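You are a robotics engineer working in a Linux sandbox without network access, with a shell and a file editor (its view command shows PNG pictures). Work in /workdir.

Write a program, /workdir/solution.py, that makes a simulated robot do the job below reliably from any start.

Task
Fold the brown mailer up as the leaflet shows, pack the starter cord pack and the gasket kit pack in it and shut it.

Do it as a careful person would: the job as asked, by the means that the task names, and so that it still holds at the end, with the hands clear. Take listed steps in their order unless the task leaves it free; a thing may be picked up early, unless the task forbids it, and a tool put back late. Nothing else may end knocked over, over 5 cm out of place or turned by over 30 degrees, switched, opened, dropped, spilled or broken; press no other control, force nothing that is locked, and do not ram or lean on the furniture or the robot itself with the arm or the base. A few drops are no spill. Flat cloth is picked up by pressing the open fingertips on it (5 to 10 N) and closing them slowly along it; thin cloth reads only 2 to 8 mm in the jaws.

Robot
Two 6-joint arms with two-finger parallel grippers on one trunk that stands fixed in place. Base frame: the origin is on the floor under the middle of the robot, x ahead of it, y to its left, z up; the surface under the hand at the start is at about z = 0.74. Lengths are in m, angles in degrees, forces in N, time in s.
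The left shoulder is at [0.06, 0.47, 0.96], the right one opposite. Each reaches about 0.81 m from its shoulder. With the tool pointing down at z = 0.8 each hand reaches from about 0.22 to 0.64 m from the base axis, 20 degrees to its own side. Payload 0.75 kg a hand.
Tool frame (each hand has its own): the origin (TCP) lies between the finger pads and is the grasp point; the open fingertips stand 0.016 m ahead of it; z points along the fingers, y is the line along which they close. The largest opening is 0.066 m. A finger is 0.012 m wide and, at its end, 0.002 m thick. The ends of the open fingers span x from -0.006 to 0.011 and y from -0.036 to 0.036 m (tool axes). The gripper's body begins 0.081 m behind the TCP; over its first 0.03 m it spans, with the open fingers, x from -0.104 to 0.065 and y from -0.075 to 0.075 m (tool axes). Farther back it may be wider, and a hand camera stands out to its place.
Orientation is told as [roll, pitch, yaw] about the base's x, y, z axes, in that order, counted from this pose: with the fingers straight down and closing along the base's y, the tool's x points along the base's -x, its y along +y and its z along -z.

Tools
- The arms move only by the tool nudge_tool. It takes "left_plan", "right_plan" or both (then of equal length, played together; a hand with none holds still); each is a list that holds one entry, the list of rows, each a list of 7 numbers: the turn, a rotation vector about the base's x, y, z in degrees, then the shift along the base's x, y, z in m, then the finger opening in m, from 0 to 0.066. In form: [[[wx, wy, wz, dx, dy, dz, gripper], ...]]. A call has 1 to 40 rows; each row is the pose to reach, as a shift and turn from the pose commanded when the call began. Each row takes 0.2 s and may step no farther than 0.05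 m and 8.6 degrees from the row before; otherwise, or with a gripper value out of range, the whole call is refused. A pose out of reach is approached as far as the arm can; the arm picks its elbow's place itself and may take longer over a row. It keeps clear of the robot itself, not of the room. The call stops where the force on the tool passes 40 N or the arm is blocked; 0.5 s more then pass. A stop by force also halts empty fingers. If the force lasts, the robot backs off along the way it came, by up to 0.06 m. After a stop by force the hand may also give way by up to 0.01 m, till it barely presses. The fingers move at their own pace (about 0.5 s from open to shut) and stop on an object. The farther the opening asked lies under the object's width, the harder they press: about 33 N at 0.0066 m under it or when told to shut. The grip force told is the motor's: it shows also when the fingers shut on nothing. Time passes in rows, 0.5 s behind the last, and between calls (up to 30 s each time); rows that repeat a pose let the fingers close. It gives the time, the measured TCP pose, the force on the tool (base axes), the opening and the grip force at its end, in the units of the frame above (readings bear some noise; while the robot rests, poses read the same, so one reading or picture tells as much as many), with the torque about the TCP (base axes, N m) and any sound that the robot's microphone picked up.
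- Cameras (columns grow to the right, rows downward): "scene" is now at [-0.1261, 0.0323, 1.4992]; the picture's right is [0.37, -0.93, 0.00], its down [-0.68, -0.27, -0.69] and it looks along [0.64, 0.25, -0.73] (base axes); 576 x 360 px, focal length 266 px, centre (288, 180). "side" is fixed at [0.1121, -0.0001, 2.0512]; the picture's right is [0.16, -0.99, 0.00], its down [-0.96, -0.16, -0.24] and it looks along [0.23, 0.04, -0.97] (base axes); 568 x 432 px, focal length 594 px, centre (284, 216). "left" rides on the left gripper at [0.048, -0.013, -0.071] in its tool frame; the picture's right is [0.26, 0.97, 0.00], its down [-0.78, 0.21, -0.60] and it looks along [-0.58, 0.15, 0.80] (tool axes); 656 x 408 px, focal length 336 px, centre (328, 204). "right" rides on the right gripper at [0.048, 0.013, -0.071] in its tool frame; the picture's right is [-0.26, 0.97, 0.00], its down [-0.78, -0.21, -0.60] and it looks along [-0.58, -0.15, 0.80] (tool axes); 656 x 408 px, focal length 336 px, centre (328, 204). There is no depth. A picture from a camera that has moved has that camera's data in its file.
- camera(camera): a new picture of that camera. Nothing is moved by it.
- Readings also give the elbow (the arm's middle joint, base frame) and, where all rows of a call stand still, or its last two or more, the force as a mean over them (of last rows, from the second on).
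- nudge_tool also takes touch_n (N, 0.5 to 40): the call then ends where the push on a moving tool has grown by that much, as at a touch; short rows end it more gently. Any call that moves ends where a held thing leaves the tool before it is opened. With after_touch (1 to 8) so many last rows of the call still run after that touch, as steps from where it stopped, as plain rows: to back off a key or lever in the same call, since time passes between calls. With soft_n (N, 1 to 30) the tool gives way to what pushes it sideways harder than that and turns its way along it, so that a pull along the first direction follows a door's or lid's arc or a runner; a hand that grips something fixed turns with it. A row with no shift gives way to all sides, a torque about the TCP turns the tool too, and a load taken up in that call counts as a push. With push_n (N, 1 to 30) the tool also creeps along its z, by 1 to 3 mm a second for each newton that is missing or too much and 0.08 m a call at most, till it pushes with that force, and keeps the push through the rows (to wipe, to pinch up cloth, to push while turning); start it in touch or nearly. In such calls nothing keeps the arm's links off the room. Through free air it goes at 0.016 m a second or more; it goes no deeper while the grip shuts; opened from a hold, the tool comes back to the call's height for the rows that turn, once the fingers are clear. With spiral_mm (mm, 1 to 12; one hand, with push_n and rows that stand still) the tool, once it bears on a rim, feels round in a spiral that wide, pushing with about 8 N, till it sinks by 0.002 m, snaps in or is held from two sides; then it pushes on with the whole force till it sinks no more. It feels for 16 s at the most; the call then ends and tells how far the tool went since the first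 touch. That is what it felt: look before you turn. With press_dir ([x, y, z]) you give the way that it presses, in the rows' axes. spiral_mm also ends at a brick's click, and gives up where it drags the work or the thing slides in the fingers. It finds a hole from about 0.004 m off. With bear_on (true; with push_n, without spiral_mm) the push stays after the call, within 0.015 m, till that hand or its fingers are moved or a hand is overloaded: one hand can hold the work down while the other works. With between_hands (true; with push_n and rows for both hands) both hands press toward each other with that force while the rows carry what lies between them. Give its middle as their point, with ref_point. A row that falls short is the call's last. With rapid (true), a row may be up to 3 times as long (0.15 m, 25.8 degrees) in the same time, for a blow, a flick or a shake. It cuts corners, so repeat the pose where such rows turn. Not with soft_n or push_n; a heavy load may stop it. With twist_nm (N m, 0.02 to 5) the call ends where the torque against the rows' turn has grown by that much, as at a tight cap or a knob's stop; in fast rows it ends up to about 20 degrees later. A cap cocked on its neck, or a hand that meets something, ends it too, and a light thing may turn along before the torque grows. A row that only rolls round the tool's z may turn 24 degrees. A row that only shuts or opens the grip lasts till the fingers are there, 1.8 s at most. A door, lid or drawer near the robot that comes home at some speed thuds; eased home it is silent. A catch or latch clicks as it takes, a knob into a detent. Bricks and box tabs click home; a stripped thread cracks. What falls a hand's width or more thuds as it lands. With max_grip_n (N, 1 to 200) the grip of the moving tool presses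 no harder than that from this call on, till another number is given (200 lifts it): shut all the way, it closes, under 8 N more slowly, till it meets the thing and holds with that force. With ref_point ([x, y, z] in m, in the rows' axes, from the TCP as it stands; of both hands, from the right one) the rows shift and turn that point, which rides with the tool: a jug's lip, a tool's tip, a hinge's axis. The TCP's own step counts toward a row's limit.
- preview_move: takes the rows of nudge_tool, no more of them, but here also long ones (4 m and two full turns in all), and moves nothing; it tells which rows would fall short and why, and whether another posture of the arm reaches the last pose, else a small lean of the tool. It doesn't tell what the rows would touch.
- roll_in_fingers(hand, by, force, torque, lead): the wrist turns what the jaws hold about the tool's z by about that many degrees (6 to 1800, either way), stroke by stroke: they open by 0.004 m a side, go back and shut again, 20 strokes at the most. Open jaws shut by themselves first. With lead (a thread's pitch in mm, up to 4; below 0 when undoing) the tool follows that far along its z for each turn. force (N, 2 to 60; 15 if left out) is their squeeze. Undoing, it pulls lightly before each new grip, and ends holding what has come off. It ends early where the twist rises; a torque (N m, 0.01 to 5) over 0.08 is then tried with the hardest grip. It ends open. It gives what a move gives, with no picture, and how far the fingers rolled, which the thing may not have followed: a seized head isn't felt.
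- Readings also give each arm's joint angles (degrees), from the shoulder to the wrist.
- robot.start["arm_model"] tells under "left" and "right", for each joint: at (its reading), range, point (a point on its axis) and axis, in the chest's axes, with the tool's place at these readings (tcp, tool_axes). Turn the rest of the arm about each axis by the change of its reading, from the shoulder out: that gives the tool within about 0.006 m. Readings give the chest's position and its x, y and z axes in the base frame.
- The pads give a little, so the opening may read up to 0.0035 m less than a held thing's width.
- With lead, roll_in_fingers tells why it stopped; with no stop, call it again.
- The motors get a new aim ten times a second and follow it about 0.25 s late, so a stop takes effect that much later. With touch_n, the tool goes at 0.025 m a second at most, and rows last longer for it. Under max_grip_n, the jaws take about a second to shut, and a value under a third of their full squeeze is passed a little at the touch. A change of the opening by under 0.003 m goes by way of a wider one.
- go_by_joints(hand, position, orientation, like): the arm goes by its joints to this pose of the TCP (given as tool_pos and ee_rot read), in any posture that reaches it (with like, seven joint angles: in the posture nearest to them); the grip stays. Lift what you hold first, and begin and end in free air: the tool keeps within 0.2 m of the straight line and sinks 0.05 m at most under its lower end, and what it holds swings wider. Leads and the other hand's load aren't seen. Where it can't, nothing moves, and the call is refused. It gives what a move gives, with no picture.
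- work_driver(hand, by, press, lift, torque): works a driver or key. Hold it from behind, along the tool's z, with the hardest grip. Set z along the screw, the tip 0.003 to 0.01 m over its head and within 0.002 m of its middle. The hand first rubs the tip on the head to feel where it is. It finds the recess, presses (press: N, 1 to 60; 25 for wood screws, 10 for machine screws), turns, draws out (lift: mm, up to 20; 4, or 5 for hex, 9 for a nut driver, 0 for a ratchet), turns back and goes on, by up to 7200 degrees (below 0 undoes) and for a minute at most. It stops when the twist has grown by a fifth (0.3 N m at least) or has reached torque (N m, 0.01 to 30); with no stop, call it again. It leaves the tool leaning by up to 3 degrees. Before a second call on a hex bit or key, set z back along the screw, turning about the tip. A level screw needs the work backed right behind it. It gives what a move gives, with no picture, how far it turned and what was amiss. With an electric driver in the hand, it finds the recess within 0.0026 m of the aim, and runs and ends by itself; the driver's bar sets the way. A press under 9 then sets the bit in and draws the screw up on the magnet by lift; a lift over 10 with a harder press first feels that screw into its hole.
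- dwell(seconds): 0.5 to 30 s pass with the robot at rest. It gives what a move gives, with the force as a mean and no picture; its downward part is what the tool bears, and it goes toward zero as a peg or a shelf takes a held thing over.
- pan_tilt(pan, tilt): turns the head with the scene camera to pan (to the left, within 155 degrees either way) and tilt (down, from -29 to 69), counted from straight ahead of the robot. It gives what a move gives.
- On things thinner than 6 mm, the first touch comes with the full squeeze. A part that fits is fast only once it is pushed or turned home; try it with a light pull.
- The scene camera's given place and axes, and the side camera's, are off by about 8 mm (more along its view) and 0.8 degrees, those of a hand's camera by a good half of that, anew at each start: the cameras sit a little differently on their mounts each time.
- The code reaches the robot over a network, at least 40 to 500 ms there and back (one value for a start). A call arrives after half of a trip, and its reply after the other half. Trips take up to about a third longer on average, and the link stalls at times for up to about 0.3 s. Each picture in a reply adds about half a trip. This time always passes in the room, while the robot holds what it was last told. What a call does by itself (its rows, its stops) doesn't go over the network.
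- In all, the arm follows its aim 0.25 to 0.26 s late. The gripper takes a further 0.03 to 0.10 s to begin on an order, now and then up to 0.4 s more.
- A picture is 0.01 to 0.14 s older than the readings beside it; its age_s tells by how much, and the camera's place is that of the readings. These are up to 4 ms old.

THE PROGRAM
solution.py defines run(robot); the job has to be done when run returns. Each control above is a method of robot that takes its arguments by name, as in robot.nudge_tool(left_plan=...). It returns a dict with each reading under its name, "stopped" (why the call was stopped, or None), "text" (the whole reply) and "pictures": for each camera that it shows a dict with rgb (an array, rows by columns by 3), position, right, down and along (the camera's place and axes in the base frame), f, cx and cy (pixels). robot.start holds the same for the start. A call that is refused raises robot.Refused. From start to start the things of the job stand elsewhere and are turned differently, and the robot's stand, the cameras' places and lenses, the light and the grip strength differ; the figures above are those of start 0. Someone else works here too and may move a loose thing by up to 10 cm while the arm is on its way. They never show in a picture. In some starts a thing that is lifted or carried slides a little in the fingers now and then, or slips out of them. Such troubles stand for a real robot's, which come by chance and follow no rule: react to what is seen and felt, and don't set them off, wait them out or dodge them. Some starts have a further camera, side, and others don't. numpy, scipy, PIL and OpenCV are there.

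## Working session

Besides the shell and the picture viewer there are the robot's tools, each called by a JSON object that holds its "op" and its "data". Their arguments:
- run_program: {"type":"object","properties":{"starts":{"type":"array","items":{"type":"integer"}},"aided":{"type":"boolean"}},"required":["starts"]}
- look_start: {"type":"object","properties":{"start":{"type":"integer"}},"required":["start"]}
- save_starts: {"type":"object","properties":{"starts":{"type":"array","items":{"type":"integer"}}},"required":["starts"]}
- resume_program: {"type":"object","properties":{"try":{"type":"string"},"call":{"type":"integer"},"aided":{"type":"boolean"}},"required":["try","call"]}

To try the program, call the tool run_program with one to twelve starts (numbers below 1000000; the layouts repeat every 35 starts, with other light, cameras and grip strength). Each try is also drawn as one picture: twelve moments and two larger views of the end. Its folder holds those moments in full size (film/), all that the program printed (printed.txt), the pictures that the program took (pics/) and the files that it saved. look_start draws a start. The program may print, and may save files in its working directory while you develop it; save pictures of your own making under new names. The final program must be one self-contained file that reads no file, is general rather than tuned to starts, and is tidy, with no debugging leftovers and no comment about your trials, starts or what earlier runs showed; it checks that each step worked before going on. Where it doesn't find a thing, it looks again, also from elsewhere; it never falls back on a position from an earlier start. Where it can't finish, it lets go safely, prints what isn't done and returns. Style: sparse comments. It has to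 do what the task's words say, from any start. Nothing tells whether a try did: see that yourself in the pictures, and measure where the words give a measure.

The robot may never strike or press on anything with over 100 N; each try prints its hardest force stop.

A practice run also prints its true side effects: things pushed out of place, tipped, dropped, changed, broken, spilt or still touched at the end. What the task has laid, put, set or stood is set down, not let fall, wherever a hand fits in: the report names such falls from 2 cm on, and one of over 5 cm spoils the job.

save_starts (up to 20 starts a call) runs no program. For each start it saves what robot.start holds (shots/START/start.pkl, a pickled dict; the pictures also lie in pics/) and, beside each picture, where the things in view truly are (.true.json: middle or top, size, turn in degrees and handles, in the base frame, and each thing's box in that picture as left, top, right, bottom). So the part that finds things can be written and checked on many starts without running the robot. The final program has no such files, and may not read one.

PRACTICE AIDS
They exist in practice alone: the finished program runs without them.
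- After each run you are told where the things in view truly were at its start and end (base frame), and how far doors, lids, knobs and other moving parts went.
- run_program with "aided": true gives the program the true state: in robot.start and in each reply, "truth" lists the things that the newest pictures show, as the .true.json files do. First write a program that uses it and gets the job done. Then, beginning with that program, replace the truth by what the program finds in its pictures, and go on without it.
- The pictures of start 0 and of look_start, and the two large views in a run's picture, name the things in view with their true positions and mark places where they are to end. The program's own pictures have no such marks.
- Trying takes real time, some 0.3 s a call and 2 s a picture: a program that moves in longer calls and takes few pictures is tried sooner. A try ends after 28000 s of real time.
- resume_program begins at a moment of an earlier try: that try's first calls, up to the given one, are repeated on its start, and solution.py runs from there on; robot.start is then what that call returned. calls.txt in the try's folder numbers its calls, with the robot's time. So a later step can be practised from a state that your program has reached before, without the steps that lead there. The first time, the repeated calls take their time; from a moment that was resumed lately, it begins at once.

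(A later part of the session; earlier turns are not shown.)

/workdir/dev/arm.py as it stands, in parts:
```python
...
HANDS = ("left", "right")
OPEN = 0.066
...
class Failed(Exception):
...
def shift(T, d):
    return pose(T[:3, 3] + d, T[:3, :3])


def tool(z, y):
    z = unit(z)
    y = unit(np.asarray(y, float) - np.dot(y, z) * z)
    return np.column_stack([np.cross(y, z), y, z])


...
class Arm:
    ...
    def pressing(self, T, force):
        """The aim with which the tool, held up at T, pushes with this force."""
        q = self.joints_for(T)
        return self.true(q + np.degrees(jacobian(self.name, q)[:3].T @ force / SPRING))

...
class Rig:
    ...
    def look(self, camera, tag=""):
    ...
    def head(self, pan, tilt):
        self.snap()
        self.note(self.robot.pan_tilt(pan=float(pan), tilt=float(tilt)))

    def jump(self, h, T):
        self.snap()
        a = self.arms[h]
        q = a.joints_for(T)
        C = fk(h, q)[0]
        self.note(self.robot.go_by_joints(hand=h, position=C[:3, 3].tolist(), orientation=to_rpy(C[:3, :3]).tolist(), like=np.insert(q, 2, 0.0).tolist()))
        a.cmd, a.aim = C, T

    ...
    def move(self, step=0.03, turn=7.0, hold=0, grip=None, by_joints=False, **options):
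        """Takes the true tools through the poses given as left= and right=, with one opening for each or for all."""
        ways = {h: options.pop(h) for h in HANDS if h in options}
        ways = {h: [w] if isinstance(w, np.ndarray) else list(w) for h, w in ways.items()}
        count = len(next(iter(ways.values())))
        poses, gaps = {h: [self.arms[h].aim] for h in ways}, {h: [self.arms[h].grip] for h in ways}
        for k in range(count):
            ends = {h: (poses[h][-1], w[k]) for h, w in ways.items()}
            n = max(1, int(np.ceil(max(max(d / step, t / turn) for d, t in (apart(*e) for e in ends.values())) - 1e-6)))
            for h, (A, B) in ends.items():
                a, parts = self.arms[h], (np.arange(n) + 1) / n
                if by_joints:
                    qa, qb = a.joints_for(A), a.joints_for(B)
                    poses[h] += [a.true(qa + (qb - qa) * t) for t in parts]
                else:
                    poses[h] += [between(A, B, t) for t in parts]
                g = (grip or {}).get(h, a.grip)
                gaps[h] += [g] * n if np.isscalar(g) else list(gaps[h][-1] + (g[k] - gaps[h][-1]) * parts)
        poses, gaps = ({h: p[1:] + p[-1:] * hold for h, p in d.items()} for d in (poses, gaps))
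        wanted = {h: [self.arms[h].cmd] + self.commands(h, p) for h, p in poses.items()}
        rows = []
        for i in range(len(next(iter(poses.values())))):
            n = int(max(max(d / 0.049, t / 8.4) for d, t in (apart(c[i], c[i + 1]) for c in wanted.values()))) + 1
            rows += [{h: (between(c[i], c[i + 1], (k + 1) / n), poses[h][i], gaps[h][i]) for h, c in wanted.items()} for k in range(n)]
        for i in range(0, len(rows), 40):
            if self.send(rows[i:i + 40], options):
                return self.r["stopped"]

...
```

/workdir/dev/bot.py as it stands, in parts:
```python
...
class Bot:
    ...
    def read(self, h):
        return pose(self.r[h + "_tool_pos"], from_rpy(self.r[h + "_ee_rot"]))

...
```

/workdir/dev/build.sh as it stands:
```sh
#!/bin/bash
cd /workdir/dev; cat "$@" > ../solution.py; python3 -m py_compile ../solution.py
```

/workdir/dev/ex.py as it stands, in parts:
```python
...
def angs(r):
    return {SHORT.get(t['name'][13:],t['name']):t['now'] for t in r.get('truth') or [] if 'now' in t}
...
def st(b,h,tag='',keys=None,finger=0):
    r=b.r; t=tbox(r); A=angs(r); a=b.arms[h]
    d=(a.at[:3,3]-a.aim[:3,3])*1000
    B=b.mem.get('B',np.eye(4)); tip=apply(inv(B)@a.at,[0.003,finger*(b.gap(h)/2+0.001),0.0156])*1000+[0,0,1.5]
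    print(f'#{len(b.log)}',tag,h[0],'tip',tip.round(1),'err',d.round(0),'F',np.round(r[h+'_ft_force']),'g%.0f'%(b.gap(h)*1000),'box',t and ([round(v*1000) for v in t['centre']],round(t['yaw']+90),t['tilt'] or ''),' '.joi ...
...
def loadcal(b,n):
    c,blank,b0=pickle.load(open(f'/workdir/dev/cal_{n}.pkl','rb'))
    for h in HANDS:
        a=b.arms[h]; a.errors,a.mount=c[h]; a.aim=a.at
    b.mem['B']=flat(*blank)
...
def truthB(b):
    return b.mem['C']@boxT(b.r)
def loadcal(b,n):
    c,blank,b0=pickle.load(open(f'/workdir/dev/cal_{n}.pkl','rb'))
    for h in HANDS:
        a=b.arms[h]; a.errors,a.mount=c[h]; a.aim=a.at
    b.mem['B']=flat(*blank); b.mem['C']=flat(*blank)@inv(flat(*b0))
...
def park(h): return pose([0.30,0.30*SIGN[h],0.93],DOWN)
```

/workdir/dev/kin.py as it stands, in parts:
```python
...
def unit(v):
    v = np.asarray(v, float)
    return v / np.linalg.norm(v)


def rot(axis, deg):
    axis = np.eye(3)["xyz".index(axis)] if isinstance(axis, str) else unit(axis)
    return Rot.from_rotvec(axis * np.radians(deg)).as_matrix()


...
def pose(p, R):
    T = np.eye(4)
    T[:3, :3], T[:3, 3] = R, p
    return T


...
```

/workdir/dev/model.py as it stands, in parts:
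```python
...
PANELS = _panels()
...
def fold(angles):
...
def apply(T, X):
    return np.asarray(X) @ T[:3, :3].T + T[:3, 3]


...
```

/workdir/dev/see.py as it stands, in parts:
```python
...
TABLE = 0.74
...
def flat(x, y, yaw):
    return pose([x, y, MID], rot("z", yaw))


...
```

```bash
cd /workdir/dev; python3 - <<'E'
s=open('arm.py').read()
s=s.replace('''        poses, gaps = ({h: p[1:] + p[-1:] * hold for h, p in d.items()} for d in (poses, gaps))
''','''        for g in gaps.values():
            for i in range(1, len(g) - 1):
                if min(abs(g[i] - g[i - 1]), abs(g[-1] - g[i]) or 1) < 0.0033:
                    g[i] = g[i - 1]
        poses, gaps = ({h: p[1:] + p[-1:] * hold for h, p in d.items()} for d in (poses, gaps))
''')
open('arm.py','w').write(s)
E
cat > job.py <<'E'


UP = np.array([0, 0, 1.0])
NAME = {1: "left", -1: "right"}
SIDE = {1: "L", -1: "R"}


def cos(a):
    return np.cos(np.radians(a))


def sin(a):
    return np.sin(np.radians(a))


def leaning(way, tilt, camera):
    """Fingers tilted along this way and closing in that plane, with the hand's camera to the given side."""
    d = unit([way[0], way[1], 0])
    R = tool(d * sin(tilt) - UP * cos(tilt), -d * cos(tilt) - UP * sin(tilt))
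    return R if R[:, 0] @ camera > 0 else R @ rot("z", 180)


def tip_at(p, R, gap=0.0, finger=0):
    return pose(np.asarray(p) - R @ [0.0033, finger * (gap / 2 + 0.001), 0.0156], R)


def back_off(T, d):
    return shift(T, -d * T[:3, 2])


class Job:
    def __init__(self, rig):
        self.rig, self.arms = rig, rig.arms
        self.B, self.angles, self.holding = None, {}, {}

    def point(self, x, y, z):
        return apply(self.B, np.array([x, y, z - 1.5]) / 1000)

    def way(self, x, y):
        return self.B[:3, :3] @ unit([x, y, 0])

    def on(self, panel, x, y, z=0, B=None, **angles):
        return apply((self.B if B is None else B) @ fold({**self.angles, **angles})[panel], np.array([x, y, z]) / 1000)

    def go(self, s, poses, grip=None, **options):
        h = NAME[s]
        if self.rig.move(**{h: poses}, grip=None if grip is None else {h: grip}, **options):
            raise Failed(f"the {h} hand was stopped")

    def fly(self, s, T, grip=None):
        self.go(s, T, grip, by_joints=True, step=0.045, turn=8)

    def tip(self, s, finger=0):
        return apply(self.arms[NAME[s]].at, [0.0033, finger * (self.rig.gap(NAME[s]) / 2 + 0.001), 0.0156])

    def rest(self, s):
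        return pose([0.33, 0.29 * s, 0.93], leaning([0, -s], 20, [1, 0, 0]))

    def hold(self, s, p, R, force=13):
        T = tip_at(p, R)
        self.fly(s, back_off(T, 0.06), 0)
        self.go(s, shift(T, 0.01 * UP))
        self.go(s, [T, self.arms[NAME[s]].pressing(T, -force * UP)], step=0.005)
        self.holding[s] = T

    def let_go(self, s):
        T = self.holding.pop(s)
        self.go(s, [shift(T, 0.006 * UP), back_off(T, 0.08)], step=0.02)

    def lift(self, s, edge, d, length, camera, to=55):
        """Raises a flat flap: a fingertip pushes on its edge and carries it up by friction."""
        arm, R = self.arms[NAME[s]], leaning(d, 8, camera)
        f = -np.sign(R[:, 1] @ d)
        T = lambda p, push=0, down=0: arm.pressing(tip_at(p, R, OPEN, f), push * d - down * UP)
        edge = np.r_[edge[:2], TABLE + 0.0003]
        out = edge - 0.008 * d
        self.fly(s, T(out + 0.05 * UP), OPEN)
        self.go(s, T(out + 0.008 * UP), step=0.015)
        self.go(s, [T(out), T(out, 0, 3), T(edge, 3, 3.5), T(edge, 6, 5)], step=0.004)
        p = self.tip(s, f)
        self.go(s, [T(p + length * ((1 - cos(t)) * d + sin(t) * UP), 5 * cos(t), 5 * sin(t) - 0.5) for t in np.arange(3, to + 1, 4)], step=0.003)
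        self.st(s, "lifted", f)
        p = self.tip(s, f)
        self.go(s, [T(p + 0.02 * UP - 0.015 * d), T(p + 0.03 * UP - 0.04 * d)], step=0.015)

    def drag(self, goal):
        start = place(self.B)

        def T(s, f, z, force=0):
            R = rot("z", f[2] - (start[2] + goal[2]) / 2) @ leaning([0.5, -s], 18, [-1, 0, 0])
            return self.arms[NAME[s]].pressing(tip_at(apply(flat(*f), np.array([10, 85 * s, z - 1.5]) / 1000), R), -force * UP)

        both = lambda steps: {NAME[s]: [T(s, *x) for x in steps] for s in NAME}
        self.rig.move(**both([(start, 60)]), by_joints=True, step=0.045, grip={h: 0 for h in HANDS})
        self.rig.move(**both([(start, 15)]))
        self.rig.move(**both([(start, 3), (start, 3, 5)]), step=0.005)
        end = goal + [0, 0, 5 * np.sign(goal[2] - start[2])]
        self.rig.move(**both([(start + (end - start) * t, 3, 5) for t in np.linspace(0, 1, 7)[1:]]), step=0.01, turn=5)
        self.rig.move(**both([(end, 3), (end, 60)]))

    def front_wall(self, s):
        self.hold(s, self.point(42, 25 * s, 3), leaning(self.way(-0.6, -s), 32, self.way(-1, 0)))
        self.observe()
        d, camera = self.way(1, 0), self.way(0, -s)
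        self.lift(-s, self.point(-119.5, -58 * s, 0), d, 0.063, camera)
        self.observe()
        R = leaning(d, 22, camera)
        f = -np.sign(R[:, 1] @ d)

        def T(t):
            edge, lean = self.on("front", -119.5, -58 * s, -2.5, front=t), max(t, 68)
            return tip_at(edge + 0.011 * (cos(lean) * d - sin(lean) * UP), R, OPEN, f)

        t0 = self.angles["front"]
        self.go(-s, [shift(T(t0), -0.015 * d + 0.03 * UP), shift(T(t0), -0.015 * d)], step=0.015)
        for a, b in ((t0, 60), (60, 100), (100, 135), (135, 150), (150, 160)):
            self.go(-s, [T(t) for t in np.linspace(a, b, 6)], step=0.008)
            self.st(-s, f"front{b}", f)
        self.go(-s, [T(t) for t in np.linspace(160, 75, 9)] + [shift(T(75), 0.05 * UP - 0.01 * d)], step=0.012)
        self.st(-s, "off", f)
        self.let_go(s)

    def back_wall(self, s, goal):
        ear = "bear" + SIDE[s]

        def handle(B, wall, angle):
            R = tool([-sin(38), -s * cos(38), 0], [0, 0, s])
            return B @ fold({"back": wall, ear: angle})[ear] @ pose(np.array([96, 129 * s, 0]) / 1000, R)

        self.hold(-s, self.point(40, -35 * s, 3), leaning(self.way(0.3, s), 25, self.way(-1, 0)))
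        self.observe()
        self.lift(s, self.point(82, 141.5 * s, 0), self.way(0, -s), 0.0515, self.way(-1, 0))
        self.observe()
        H = handle(self.B, 0, 50)
        under = lambda y, z: tip_at(self.point(88, y * s, z), H[:3, :3], OPEN, -s)
        self.fly(s, under(170, 50))
        self.go(s, [under(155, 7), under(132, 6), shift(H, s * H[:3, 1] * 0.031)], step=0.01)
        self.go(s, [H], [0], step=0.006, hold=3)
        self.st(s, "gripped")
        if self.rig.gap(NAME[s]) < 0.001:
            raise Failed("no ear")
        self.let_go(-s)
        self.fly(-s, self.rest(-s))
        start = place(self.B)
        at = lambda t: flat(*(start + (goal - start) * np.clip((t - 20) / 120, 0, 1)))
        bend = lambda t: np.interp(t, [0, 30, 60, 90, 120, 150], [50, 38, 22, 0, -18, -27])
        for a, b in ((0, 90), (90, 135), (135, 152)):
            self.go(s, [handle(at(t), t, bend(t)) for t in np.linspace(a, b, 10)[1:]], step=0.01, turn=6)
            self.st(s, f"back{b}")
        self.go(s, [handle(at(180), t, bend(t)) for t in np.linspace(152, 100, 8)[1:]], step=0.01, turn=6)
        self.st(s, "return")
        H = handle(at(180), 100, bend(100))
        self.go(s, H, 0.04, hold=2)
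        self.go(s, back_off(H, 0.06))
        self.st(s, "off")
        self.fly(s, self.rest(s))

    def hold_flap(self, s):
        self.hold(s, self.point(0, 118 * s, 3), leaning(self.way(0, -s), 35, self.way(1, 0)))

    def ear(self, s, e):
        name = ("bear" if e > 0 else "fear") + SIDE[s]
        heading = [-16, -5, 8, 18, 25, 28] if e > 0 else [3, 3, 3, 0, -5, -10]

        def T(t):
            a = np.interp(t, [-10, 30, 60, 90, 120, 145], heading)
            return tip_at(self.on(name, 70 * e, 134 * s, -5, **{name: t}), leaning(self.way(sin(a), -s * cos(a)), 45, self.way(1, 0)))

        t0 = self.angles[name] - 22
        self.fly(s, shift(T(t0), 0.05 * self.way(0, s) + 0.05 * UP), 0)
        self.go(s, [shift(T(t0), 0.025 * self.way(0, s)), T(t0)], step=0.015)
        for a, b in ((t0, 90), (90, 148)):
            self.go(s, [T(t) for t in np.linspace(a, b, 10)[1:]], step=0.008)
            self.st(s, f"{name}{b}")
        self.go(s, [T(t) for t in np.linspace(148, 55, 8)[1:]], step=0.012)
        self.go(s, shift(T(55), 0.05 * self.way(0, s) + 0.04 * UP))
        self.st(s, "off")

    def side(self, s):
        S, d, camera = SIDE[s], self.way(0, -s), self.way(1, 0)
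        self.lift(s, self.point(0, 223.4 * s, 0), d, 0.064, camera)
        self.observe()

        def T(outer, roll, tilt, gap=None):
            R = leaning(d, tilt, camera)
            edge = self.on("inner" + S, -12, 223.4 * s, -3.5, **{"outer" + S: outer, "top" + S: roll / 2, "inner" + S: roll / 2})
            lean = max(outer + roll, 78)
            p = edge + 0.012 * (cos(lean) * d - sin(lean) * UP)
            if gap is None:
                gap = min(OPEN, ((p - self.point(0, 94.7 * s, 0)) @ d - 0.001) / cos(tilt))
            return tip_at(p, R, gap, np.sign(R[:, 1] @ d)), gap

        r0 = self.angles["top" + S] + self.angles["inner" + S] + self.angles["outer" + S]
        first = T(0, r0, 35, 0)[0]
        self.go(s, [shift(first, -0.02 * d + 0.03 * UP), shift(first, -0.02 * d)], 0, step=0.015)
        for steps in ([(0, r0, 35, 0), (8, 25, 35, 0), (16, 27, 35, 0), (30, 30, 35, 0.03), (45, 34, 35, OPEN), (60, 38, 35, OPEN)],
                      [(75, 40, 35, OPEN), (90, 45, 35, OPEN)], [(90, 62, 33, OPEN), (90, 80, 30), (90, 100, 22)], [(90, 115, 17), (90, 130, 12)], [(90, 143, 8), (90, 155, 5)], [(90, 168, 2), (90, 176, 0)]):
            poses, gaps = zip(*[T(*x) for x in steps])
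            self.go(s, poses, gaps, step=0.007)
            self.st(s, f"side{steps[-1][:2]}", -s)
        self.go(s, poses[-1], 0, hold=4)
        self.st(s, "pinched", -s)
        self.rig.look(NAME[s])
        self.go(s, poses[-1], 0.03, hold=2)
        self.go(s, shift(poses[-1], 0.09 * UP))
        self.st(s, "off", -s)


def place(B):
    return np.r_[B[:2, 3], np.degrees(np.arctan2(B[1, 0], B[0, 0]))]
E
cat > aid.py <<'E'

def _observe(j):
    b=j.rig
    j.B=b.mem['B']=truthB(b); j.angles.update(b.mem.setdefault('A',{})); j.angles.update(angs(b.r)); b.mem['A']=dict(j.angles)
Job.observe=_observe
def _st(j,s,tag='',f=0):
    j.rig.mem['A']={**j.rig.mem.get('A',{}),**angs(j.rig.r)}
    st(j.rig,NAME[s],tag,finger=f)
Job.st=_st
def mk(b):
    j=Job(b); j.holding=b.mem.setdefault('holding',{}); j.angles={k:0. for k in PANELS if k!='base'}; return j
E
cat > e14.py <<'E'
def go(b,robot):
    loadcal(b,4); j=mk(b)
    b.head(0,55); b.look('side'); j.observe()
    for s in NAME: b.jump(NAME[s],park(NAME[s]))
    j.drag(np.array([0.33,0.02,35])); j.observe(); j.st(1,'dragged')
    j.front_wall(1); j.observe()
    j.back_wall(1,np.array([0.38,0,0.])); b.look('side'); j.observe()
    j.hold_flap(-1); j.observe()
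    j.ear(1,1); j.observe(); j.ear(1,-1); j.observe()
    j.side(1)
E
./build.sh kin.py model.py see.py arm.py ex.py job.py aid.py e14.py
```

```text
(no output)
```

{"op": "run_program", "data": {"starts": [4], "aided": true}}

```text
start 4: the program crashed; ended at 89 s after 36 calls; force stops 0; side effects: mailer is still touched; picture: runs/029_start4/film.png
truly, at the start (base frame, m): brown mailer middle [0.304, -0.021, 0.741], turned -88.0 degrees; starter cord pack middle [0.364, 0.355, 0.749], turned -8.0 degrees; brown mailer inside top [0.308, -0.021, 0.743], turned -88.0 degrees; gasket kit pack middle [0.498, -0.245, 0.749], turned 27.0 degrees; brown mailer left back ear middle [0.386, 0.097, 0.741], turned to 0.0 degrees (shut 90.0, open 0.0); brown mailer left inner wall middle [0.296, 0.173, 0.741], turned to 0.0 degrees (shut 90.0, open 0.0); brown mailer left wall top middle [0.297, 0.139, 0.741], turned to 0.0 degrees (shut 90.0, open 0.0); brown mailer left outer wall middle [0.299, 0.104, 0.741], turned to -0.0 degrees (shut 90.0, open 0.0); brown mailer left lid wing middle [0.474, 0.091, 0.741], turned to 0.0 degrees (shut 90.0, open 0.0); brown mailer right outer wall middle [0.309, -0.146, 0.741], turned to -0.0 degrees (shut 90.0, open 0.0); brown mailer right front ear middle [0.222, -0.14, 0.741], turned to -0.0 degrees (shut 90.0, open 0.0); brown mailer left front ear middle [0.213, 0.09, 0.741], turned to -0.0 degrees (shut 90.0, open 0.0); brown mailer front wall middle [0.217, -0.025, 0.741], turned to 0.0 degrees (shut 90.0, open 0.0); brown mailer back wall middle [0.392, -0.017, 0.741], turned to -0.0 degrees (shut 90.0, open 0.0); brown mailer right wall top middle [0.311, -0.181, 0.741], turned to 0.0 degrees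 (shut 90.0, open 0.0); brown mailer right back ear middle [0.396, -0.132, 0.741], turned to 0.0 degrees (shut 90.0, open 0.0)
truly, at the end (base frame, m): brown mailer middle [0.334, 0.009, 0.741], turned -56.0 degrees; starter cord pack middle [0.364, 0.355, 0.749], turned -8.0 degrees; brown mailer inside top [0.338, 0.012, 0.743], turned -56.0 degrees; gasket kit pack middle [0.498, -0.245, 0.749], turned 27.0 degrees; brown mailer left back ear middle [0.343, 0.153, 0.741], turned to 0.0 degrees (shut 90.0, open 0.0); brown mailer back wall middle [0.408, 0.058, 0.741], turned to 0.0 degrees (shut 90.0, open 0.0); brown mailer left lid wing middle [0.422, 0.194, 0.742], turned to 0.0 degrees (shut 90.0, open 0.0); brown mailer right outer wall middle [0.403, -0.095, 0.742], turned to 0.0 degrees (shut 90.0, open 0.0); brown mailer right back ear middle [0.47, -0.039, 0.742], turned to 0.0 degrees (shut 90.0, open 0.0); brown mailer left outer wall middle [0.265, 0.114, 0.742], turned to 0.0 degrees (shut 90.0, open 0.0); brown mailer left wall top middle [0.246, 0.143, 0.742], turned to -0.0 degrees (shut 90.0, open 0.0); brown mailer front wall middle [0.261, -0.039, 0.742], turned to 0.0 degrees (shut 90.0, open 0.0); brown mailer left inner wall middle [0.227, 0.171, 0.742], turned to -0.0 degrees (shut 90.0, open 0.0); brown mailer right front ear middle [0.326, -0.134, 0.742], turned to 0.0 degrees (shut 90.0, open 0.0); brown mailer lid middle [0.48, 0.106, 0.742], turned to 0.0 degrees (shut 90.0, open 0.0); brown mailer right inner wall middle [0.442, -0.152, 0.742], turned to -0.0 degrees (shut 90.0, open 0.0)
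truly, parts that move: brown mailer left back ear turns from 90 (shut) to 0 (open) degrees: 0 at the start, 0 to 0.1 on the way, 0 at the end; brown mailer left inner wall turns from 90 (shut) to 0 (open) degrees: 0 at the start, 0 to 0 on the way, -0 at the end; brown mailer left wall top turns from 90 (shut) to 0 (open) degrees: 0 at the start, 0 to 0 on the way, -0 at the end; brown mailer left outer wall turns from 90 (shut) to 0 (open) degrees: -0 at the start, -0 to -0 on the way, 0 at the end; brown mailer left lid wing turns from 90 (shut) to 0 (open) degrees: 0 at the start, 0 to 0 on the way, 0 at the end; brown mailer right outer wall turns from 90 (shut) to 0 (open) degrees: -0 at the start, -0 to 0.2 on the way, 0 at the end; brown mailer right front ear turns from 90 (shut) to 0 (open) degrees: -0 at the start, -0 to -0 on the way, 0 at the end; brown mailer left front ear turns from 90 (shut) to 0 (open) degrees: -0 at the start, -0 to -0 on the way, 0 at the end
Traceback (most recent call last):
  File "solution.py", line 529, in run
    try: go(b,robot)
         ~~^^^^^^^^^
  File "solution.py", line 768, in go
    j.back_wall(1,np.array([0.38,0,0.])); b.look('side'); j.observe()
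    ~~~~~~~~~~~^^^^^^^^^^^^^^^^^^^^^^^^^
  File "solution.py", line 681, in back_wall
    raise Failed("no ear")
<run_path>.Failed: no ear
```

```bash
cd /workdir/runs; cat $(ls -d * | tail -1)/out.txt
```

```text
#9 dragged l tip [ 1.6 87.7 58. ] err [ 1. -0. -2.] F [-1.  2. -7.] g0 box ([328, 19, 741], 33, '')  
#16 lifted r tip [-90.  -61.   48.3] err [-1. -1. -1.] F [ -8. -11.   0.] g65 box ([329, 20, 741], 34, '')  
#19 front60 r tip [-92.2 -59.4  67.9] err [-4. -5. 23.] F [ -6. -11.   0.] g65 box ([329, 20, 741], 34, '')  
#20 front100 r tip [-56.9 -60.8  77.8] err [-4. -6. 24.] F [ -7. -11.   0.] g65 box ([329, 20, 741], 34, '')  
#21 front135 r tip [-29.1 -59.9  65.7] err [-5. -6. 25.] F [ -8. -12.   1.] g65 box ([329, 21, 741], 34, '')  
#22 front150 r tip [-19.  -59.9  56.3] err [-4. -5. 26.] F [ -7. -12.   2.] g65 box ([329, 21, 741], 34, '')  
#23 front160 r tip [-13.8 -59.6  47.5] err [-3. -4. 25.] F [ -8. -11.   2.] g65 box ([329, 21, 741], 34, '')  
#24 off r tip [-88.5 -60.7 127. ] err [-3. -6. 25.] F [ 1.  2. -5.] g65 box ([329, 21, 741], 34, '')  
#32 lifted l tip [ 80.3 112.8  41. ] err [-2.  1.  0.] F [-8.  9.  2.] g66 box ([334, 10, 741], 34, '')  
#36 gripped l tip [ 89.5 107.   19.6] err [ 0.  1. -1.] F [ 3. -2.  3.] g0 box ([334, 9, 741], 34, '')  
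```

```bash
cd /workdir/dev; ls; wc -l *.py
```

```text
aid.py
an.py
arm.py
bot.py
build.sh
cal_2.pkl
cal_4.pkl
e1.py
e10.py
e11.py
e12.py
e13.py
e14.py
e2.py
e3.py
e4.py
e5.py
e6.py
e7.py
e8.py
e9.py
ex.py
geo.py
job.py
kin.py
lib.py
model.py
prim.py
resume.txt
see.py
sheet.py
t1.py
t10.py
t11.py
t12.py
t13.py
t14.py
t15.py
t16.py
t17.py
t18.py
t19.py
t2.py
t20.py
t21.py
t3.py
t4.py
t5.py
t6.py
t7.py
t8.py
t9.py
   11 aid.py
   16 an.py
  218 arm.py
  105 bot.py
   17 e1.py
   46 e10.py
   26 e11.py
   46 e12.py
    7 e13.py
   10 e14.py
   31 e2.py
   23 e3.py
   25 e4.py
   25 e5.py
   43 e6.py
   20 e7.py
   50 e8.py
   18 e9.py
   47 ex.py
   38 geo.py
  210 job.py
   74 kin.py
    4 lib.py
   81 model.py
   23 prim.py
  120 see.py
   13 sheet.py
   13 t1.py
   30 t10.py
   29 t11.py
   17 t12.py
   11 t13.py
   13 t14.py
   13 t15.py
   12 t16.py
    6 t17.py
    9 t18.py
   15 t19.py
   60 t2.py
   10 t20.py
   22 t21.py
   18 t3.py
   32 t4.py
   19 t5.py
   21 t6.py
   28 t7.py
   69 t8.py
   35 t9.py
 1829 total
```

```bash
cd /workdir/dev; cat kin.py model.py see.py
```

```text
import numpy as np
from scipy.spatial.transform import Rotation as Rot

DOWN = np.diag([-1.0, 1.0, -1.0])
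SIGN = {"left": 1.0, "right": -1.0}
UPPER, FORE, HAND = np.hypot(0.3, 0.06), 0.3, 0.2
KINK = np.degrees(np.arctan2(0.06, 0.3))


def unit(v):
    v = np.asarray(v, float)
    return v / np.linalg.norm(v)


def rot(axis, deg):
    axis = np.eye(3)["xyz".index(axis)] if isinstance(axis, str) else unit(axis)
    return Rot.from_rotvec(axis * np.radians(deg)).as_matrix()


def from_rpy(rpy):
    return Rot.from_euler("xyz", rpy, degrees=True).as_matrix() @ DOWN


def to_rpy(R):
    return Rot.from_matrix(R @ DOWN).as_euler("xyz", degrees=True)


def pose(p, R):
    T = np.eye(4)
    T[:3, :3], T[:3, 3] = R, p
    return T


def shoulder(hand):
    return np.array([0.06, 0.47 * SIGN[hand], 0.96])


def fk(hand, q):
    s = -SIGN[hand]
    R1 = rot("z", s * q[0])
    R2 = R1 @ rot("y", q[1])
    e = shoulder(hand) + R2 @ [0.06, 0, 0.3]
    R3 = R2 @ rot("y", q[2])
    w = e + R3 @ [0, 0, FORE]
    R6 = R3 @ rot("z", s * q[3]) @ rot("y", q[4]) @ rot("z", s * q[5])
    return pose(w + R6 @ [0, 0, HAND], R6), e, w


def ik(hand, T, flip=False):
    s = -SIGN[hand]
    d = T[:3, 3] - HAND * T[:3, 2] - shoulder(hand)
    r, L = np.hypot(d[0], d[1]), np.linalg.norm(d)
    if L >= UPPER + FORE:
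        return None
    q1 = s * np.degrees(np.arctan2(d[1], d[0]))
    a = np.degrees(np.arccos((UPPER**2 + L**2 - FORE**2) / (2 * UPPER * L)))
    b = np.degrees(np.arccos((L**2 - UPPER**2 - FORE**2) / (2 * UPPER * FORE)))
    q2 = np.degrees(np.arctan2(r, d[2])) - a - KINK
    q3 = b + KINK
    W = (rot("z", s * q1) @ rot("y", q2 + q3)).T @ T[:3, :3]
    u, v, w = Rot.from_matrix(W).as_euler("ZYZ", degrees=True)
    if flip:
        u, v, w = u - 180 * np.sign(u), -v, w - 180 * np.sign(w)
    return np.array([q1, q2, q3, s * u, v, s * w])


def jacobian(hand, q):
    s = -SIGN[hand]
    T, e, w = fk(hand, q)
    R1 = rot("z", s * q[0])
    R3 = R1 @ rot("y", q[1] + q[2])
    axes = [np.array([0, 0, s]), R1[:, 1], R1[:, 1], s * R3[:, 2], (R3 @ rot("z", s * q[3]))[:, 1], s * T[:3, 2]]
    at = [shoulder(hand)] * 2 + [e, w, w, w]
    return np.array([[*np.cross(a, T[:3, 3] - p), *a] for a, p in zip(axes, at)]).T
import cv2

THICK = 0.003


def _mirror(pts):
    return [(x, -y) for x, y in pts[::-1]]


def _panels():
    # name: parent, a point on the crease, its axis, outline in the flat blank (mm)
    notch = [(-119.5 + 10 * np.cos(a), 10 * np.sin(a)) for a in np.radians([90, 54, 18, -18, -54, -90])]
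    corner = [(263.5 + 22 * np.sin(a), 55 + 22 * np.cos(a)) for a in np.radians([0, 22.5, 45, 67.5, 90])]
    P = {
        "base": (None, None, None, [(-56.5, -93.2), (56.5, -93.2), (56.5, 93.2), (-56.5, 93.2)]),
        "front": ("base", (-56.5, 0), (0, 1, 0), [(-56.5, -90), (-56.5, 90), (-119.5, 90)] + notch + [(-119.5, -90)]),
        "back": ("base", (56.5, 0), (0, -1, 0), [(56.5, -90), (119.6, -90), (119.6, 90), (56.5, 90)]),
        "lid": ("back", (119.6, 0), (0, -1, 0), [(119.6, -82), (229.3, -82), (229.3, 82), (119.6, 82)]),
        "tuck": ("lid", (229.3, 0), (0, -1, 0), [(229.3, -77)] + _mirror(corner)[::-1] + corner[::-1] + [(229.3, 77)]),
    }
    ear = [(59.5, 90), (117.3, 90), (115.5, 116), (101, 141.5), (62.8, 141.5), (59.5, 138)]
    sides = {
        "fear": ("front", 90, [(-x, y) for x, y in ear[::-1]]),
        "bear": ("back", 90, ear),
        "outer": ("base", 93.2, [(-57.5, 93.2), (57.5, 93.2), (57.5, 156.3), (-57.5, 156.3)]),
        "top": ("outer", 156.3, [(-53.4, 156.3), (53.4, 156.3), (53.4, 163.2), (-53.4, 163.2)]),
        "inner": ("top", 163.2, [(-53.4, 163.2), (53.4, 163.2), (50.5, 223.4), (-50.5, 223.4)]),
        "wing": ("lid", 82, [(121.5, 82), (221.5, 82), (203, 135), (168, 135), (152, 125.7), (136, 112), (125, 96)]),
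    }
    for name, (parent, y, pts) in sides.items():
        for side, s in (("L", 1), ("R", -1)):
            P[name + side] = (parent + side if parent in sides else parent, (0, s * y), (s, 0, 0), pts if s > 0 else _mirror(pts))
    out = {}
    for k, (parent, at, axis, pts) in P.items():
        pts = np.array(pts, float) / 1000
        if np.sum(pts[:, 0] * np.roll(pts[:, 1], -1) - pts[:, 1] * np.roll(pts[:, 0], -1)) < 0:
            pts = pts[::-1]
        out[k] = (parent, at and np.array([*at, 0.0]) / 1000, axis, np.column_stack([pts, np.zeros(len(pts))]))
    return out


PANELS = _panels()
SLOTS = [np.array([(x + dx, y + dy, 0) for dx, dy in ((-12, -2.3), (-12, 2.3), (12, 2.3), (12, -2.3))]) / 1000 for x in (-30, 30) for y in (-86.4, 86.4)]


def fold(angles):
    T = {"base": np.eye(4)}
    for k, (parent, at, axis, _) in PANELS.items():
        if parent:
            R = rot(axis, angles.get(k, 0.0))
            T[k] = T[parent] @ pose(at - R @ at, R)
    return T


def apply(T, X):
    return np.asarray(X) @ T[:3, :3].T + T[:3, 3]


def inv(T):
    return pose(-T[:3, :3].T @ T[:3, 3], T[:3, :3].T)


def twist(v):
    return pose(v[3:6], Rot.from_rotvec(v[:3]).as_matrix())


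def rim_points(spacing=0.004):
    X, N, K = [], [], []
    polys = [(k, p[3]) for k, p in PANELS.items()]
    flat = [(p[:, :2] * 1000).astype(np.float32) for _, p in polys]
    for k, pts in polys + [("base", s) for s in SLOTS]:
        slot = any(pts is s for s in SLOTS)
        for a, b in zip(pts, np.roll(pts, -1, 0)):
            L = np.linalg.norm(b - a)
            n = np.array([b[1] - a[1], a[0] - b[0], 0]) / L
            m = max(1, int(L / spacing))
            for t in (np.arange(m) + 0.5) / m:
                x = a + t * (b - a)
                if slot or all(cv2.pointPolygonTest(f, tuple((x + d * n)[:2] * 1000), False) < 0 for f in flat for d in (0.001, 0.004)):
                    X.append(x), N.append(n), K.append(k)
    return np.array(X), np.array(N), np.array(K)
from scipy.ndimage import map_coordinates
from scipy.optimize import least_squares

TABLE = 0.74
MID = TABLE + THICK / 2
MOUNT = {h: pose([0.048, -0.0128 * s, -0.0712 - 0.0008 * s], Rot.from_matrix(
    [[0.256 * s, -0.7757, -0.5769], [0.9667, 0.2054 * s, 0.1527 * s], [0, -0.5968, 0.8024]]).as_matrix()) for h, s in SIGN.items()}
FINGER = np.array([[16.5, 19.6, -25], [8.2, 2.4, 15.6], [8.2, 0, 15.6], [-1.5, 0, 15.6], [-21.5, 5.5, -40]]) / 1000
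RIM_X, RIM_N, RIM_K = rim_points()
RIM_X[:, 2] = THICK / 2


def flat(x, y, yaw):
    return pose([x, y, MID], rot("z", yaw))


def untwist(T):
    return np.r_[Rot.from_matrix(T[:3, :3]).as_rotvec(), T[:3, 3]]


class View:
    def __init__(self, pic):
        self.f, self.c = pic["f"], np.array([pic["cx"], pic["cy"]]) - 0.5
        self.told = pose(pic["position"], Rot.from_matrix(np.column_stack([pic["right"], pic["down"], pic["along"]])).as_matrix())
        self.rgb = cv2.GaussianBlur(np.asarray(pic["rgb"], np.float32), (0, 0), 0.7)
        self.grey = self.rgb.mean(2)
        self.tan = self.rgb[..., 0] - self.rgb[..., 2]
        self.hidden = np.zeros(self.grey.shape, np.uint8)

    def project(self, Y):
        return Y[..., :2] / np.maximum(Y[..., 2:], 1e-3) * self.f + self.c

    def rays(self, uv):
        return np.column_stack([(uv - self.c) / self.f, np.ones(len(uv))])

    def clear(self, uv, margin=4):
        H, W = self.grey.shape
        ok = (uv[:, 0] > margin) & (uv[:, 0] < W - margin) & (uv[:, 1] > margin) & (uv[:, 1] < H - margin)
        ok[ok] = self.hidden[uv[ok, 1].astype(int), uv[ok, 0].astype(int)] == 0
        return ok

    def edges(self, image, Y, along, reach):
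        """Where the image falls most steeply across the projected edges: points, normals, heights."""
        uv = self.project(Y)
        d = self.project(Y + 1e-4 * along) - uv
        n = np.column_stack([-d[:, 1], d[:, 0]]) / (np.linalg.norm(d, axis=1)[:, None] + 1e-12)
        s = np.arange(-reach - 2, reach + 2.01, 0.5)
        Q = uv[:, None] + s[None, :, None] * n[:, None]
        profile = map_coordinates(image, [Q[..., 1], Q[..., 0]], order=1, mode="nearest")
        fall, s = profile[:, :-4] - profile[:, 4:], s[2:-2]
        i, j = np.arange(len(Y)), (fall * np.exp(-0.5 * (s / reach) ** 2)).argmax(1).clip(2, len(s) - 3)
        w = np.stack([np.maximum(fall[i, j + k] - 0.5 * fall[i, j], 0) for k in range(-2, 3)], 1) + 1e-9
        return uv + (s[j] + 0.5 * (w @ np.arange(-2, 3)) / w.sum(1))[:, None] * n, n, fall[i, j]

    def settle(self, M, X, found, n, scale, prior, start=None):
        """The pose M (camera from thing) that lays the points X on the found edges."""
        for _ in range(4):
            Y = apply(M, X)
            r = ((found - self.project(Y)) * n).sum(1)
            g = np.column_stack([n, -(n * Y[:, :2]).sum(1) / Y[:, 2]]) * self.f / Y[:, 2:]
            J = np.hstack([np.cross(Y, g), g])
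            w = 1 / (1 + (r / scale) ** 2)
            info = J.T @ (J * w[:, None])
            pull = 0 if start is None else prior * untwist(start @ inv(M))
            M = twist(np.linalg.solve(info + np.diag(prior), J.T @ (w * r) + pull)) @ M
        return M, r, info


def finger_edges(gap):
    X, D = [], []
    for s in (1, -1):
        V = (FINGER + [0, gap / 2, 0]) * [1, s, 1]
        for a, b, n in ((0, 1, 24), (2, 3, 8), (3, 4, 24)):
            X.append(V[a] + ((np.arange(n) + 0.5) / n)[:, None] * (V[b] - V[a]))
            D.append(np.tile(s * unit(V[b] - V[a]), (n, 1)))
    return np.vstack(X), np.vstack(D)


def find_mount(hand, views, gap):
    """The hand camera's true place in the tool frame, from the outline of the open fingers."""
    X, D = finger_edges(gap)
    v, dark = views[0], -np.mean([v.grey for v in views], 0)
    start, best = inv(MOUNT[hand]), (-1, None)
    for dx, dy, dz in [(0, 0, 0)] + [0.007 * s * e for e in np.eye(3) for s in (1, -1)]:
        M = pose([dx, dy, dz], np.eye(3)) @ start
        for reach in (40, 25, 12, 6, 3):
            found, n, height = v.edges(dark, apply(M, X), D @ M[:3, :3].T, reach)
            ok = (height > 12) & (found[:, 0] > 4) & (found[:, 0] < dark.shape[1] - 4) & (found[:, 1] < dark.shape[0] - 4)
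            M, r, _ = v.settle(M, X[ok], found[ok], n[ok], 0.25 * reach, np.array([2e4] * 3 + [3e4] * 3), start)
        if (np.abs(r) < 1).sum() > best[0]:
            best = ((np.abs(r) < 1).sum(), M)
    return inv(best[1]), best[0] / len(X)


def finger_hull(gap, s):
    pts = [(8.2, 0, 16), (8.2, 2.4, 16), (-1.5, 0, 16), (-1.5, 2.4, 16), (26, 5, -40), (19, 21, -30), (22, 24, -40),
           (-21.5, 5, -40), (-16, 24, -40), (31, 6, -52), (31, 25, -52), (-26, 6, -52), (-26, 25, -52)]
    return (np.array(pts) / 1000 + [0, gap / 2, 0]) * [1, s, 1]


def hide_fingers(view, mount, gap):
    for s in (1, -1):
        uv = view.project(apply(inv(mount), finger_hull(gap, s)))
        cv2.fillConvexPoly(view.hidden, cv2.convexHull(np.clip(uv, -2e4, 2e4).astype(np.int32)), 1)
    view.hidden = cv2.dilate(view.hidden, np.ones((9, 9), np.uint8))


def fit_flat(view, M, reaches=(12, 6, 4, 3)):
    """Refines M (camera from flat blank) on the blank's rim; gives M, its information and the share of the rim that fits."""
    along, floor = np.cross([0, 0, 1], RIM_N), 0.18 * np.percentile(view.tan, 97)
    for reach in reaches:
        Y = apply(M, RIM_X)
        seen = (Y[:, 2] > 0.03) & view.clear(view.project(Y))
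        if seen.sum() < 20:
            return M, np.zeros((6, 6)), 0.0, 0
        found, n, height = view.edges(view.tan, Y[seen], along[seen] @ M[:3, :3].T, reach)
        ok = (height > floor) & view.clear(found)
        M, r, info = view.settle(M, RIM_X[seen][ok], found[ok], n[ok], 0.2 * reach, np.array([1e3] * 3 + [1e4] * 3))
    good = int((np.abs(r) < 1.5).sum())
    return M, info, good / seen.sum(), good
```

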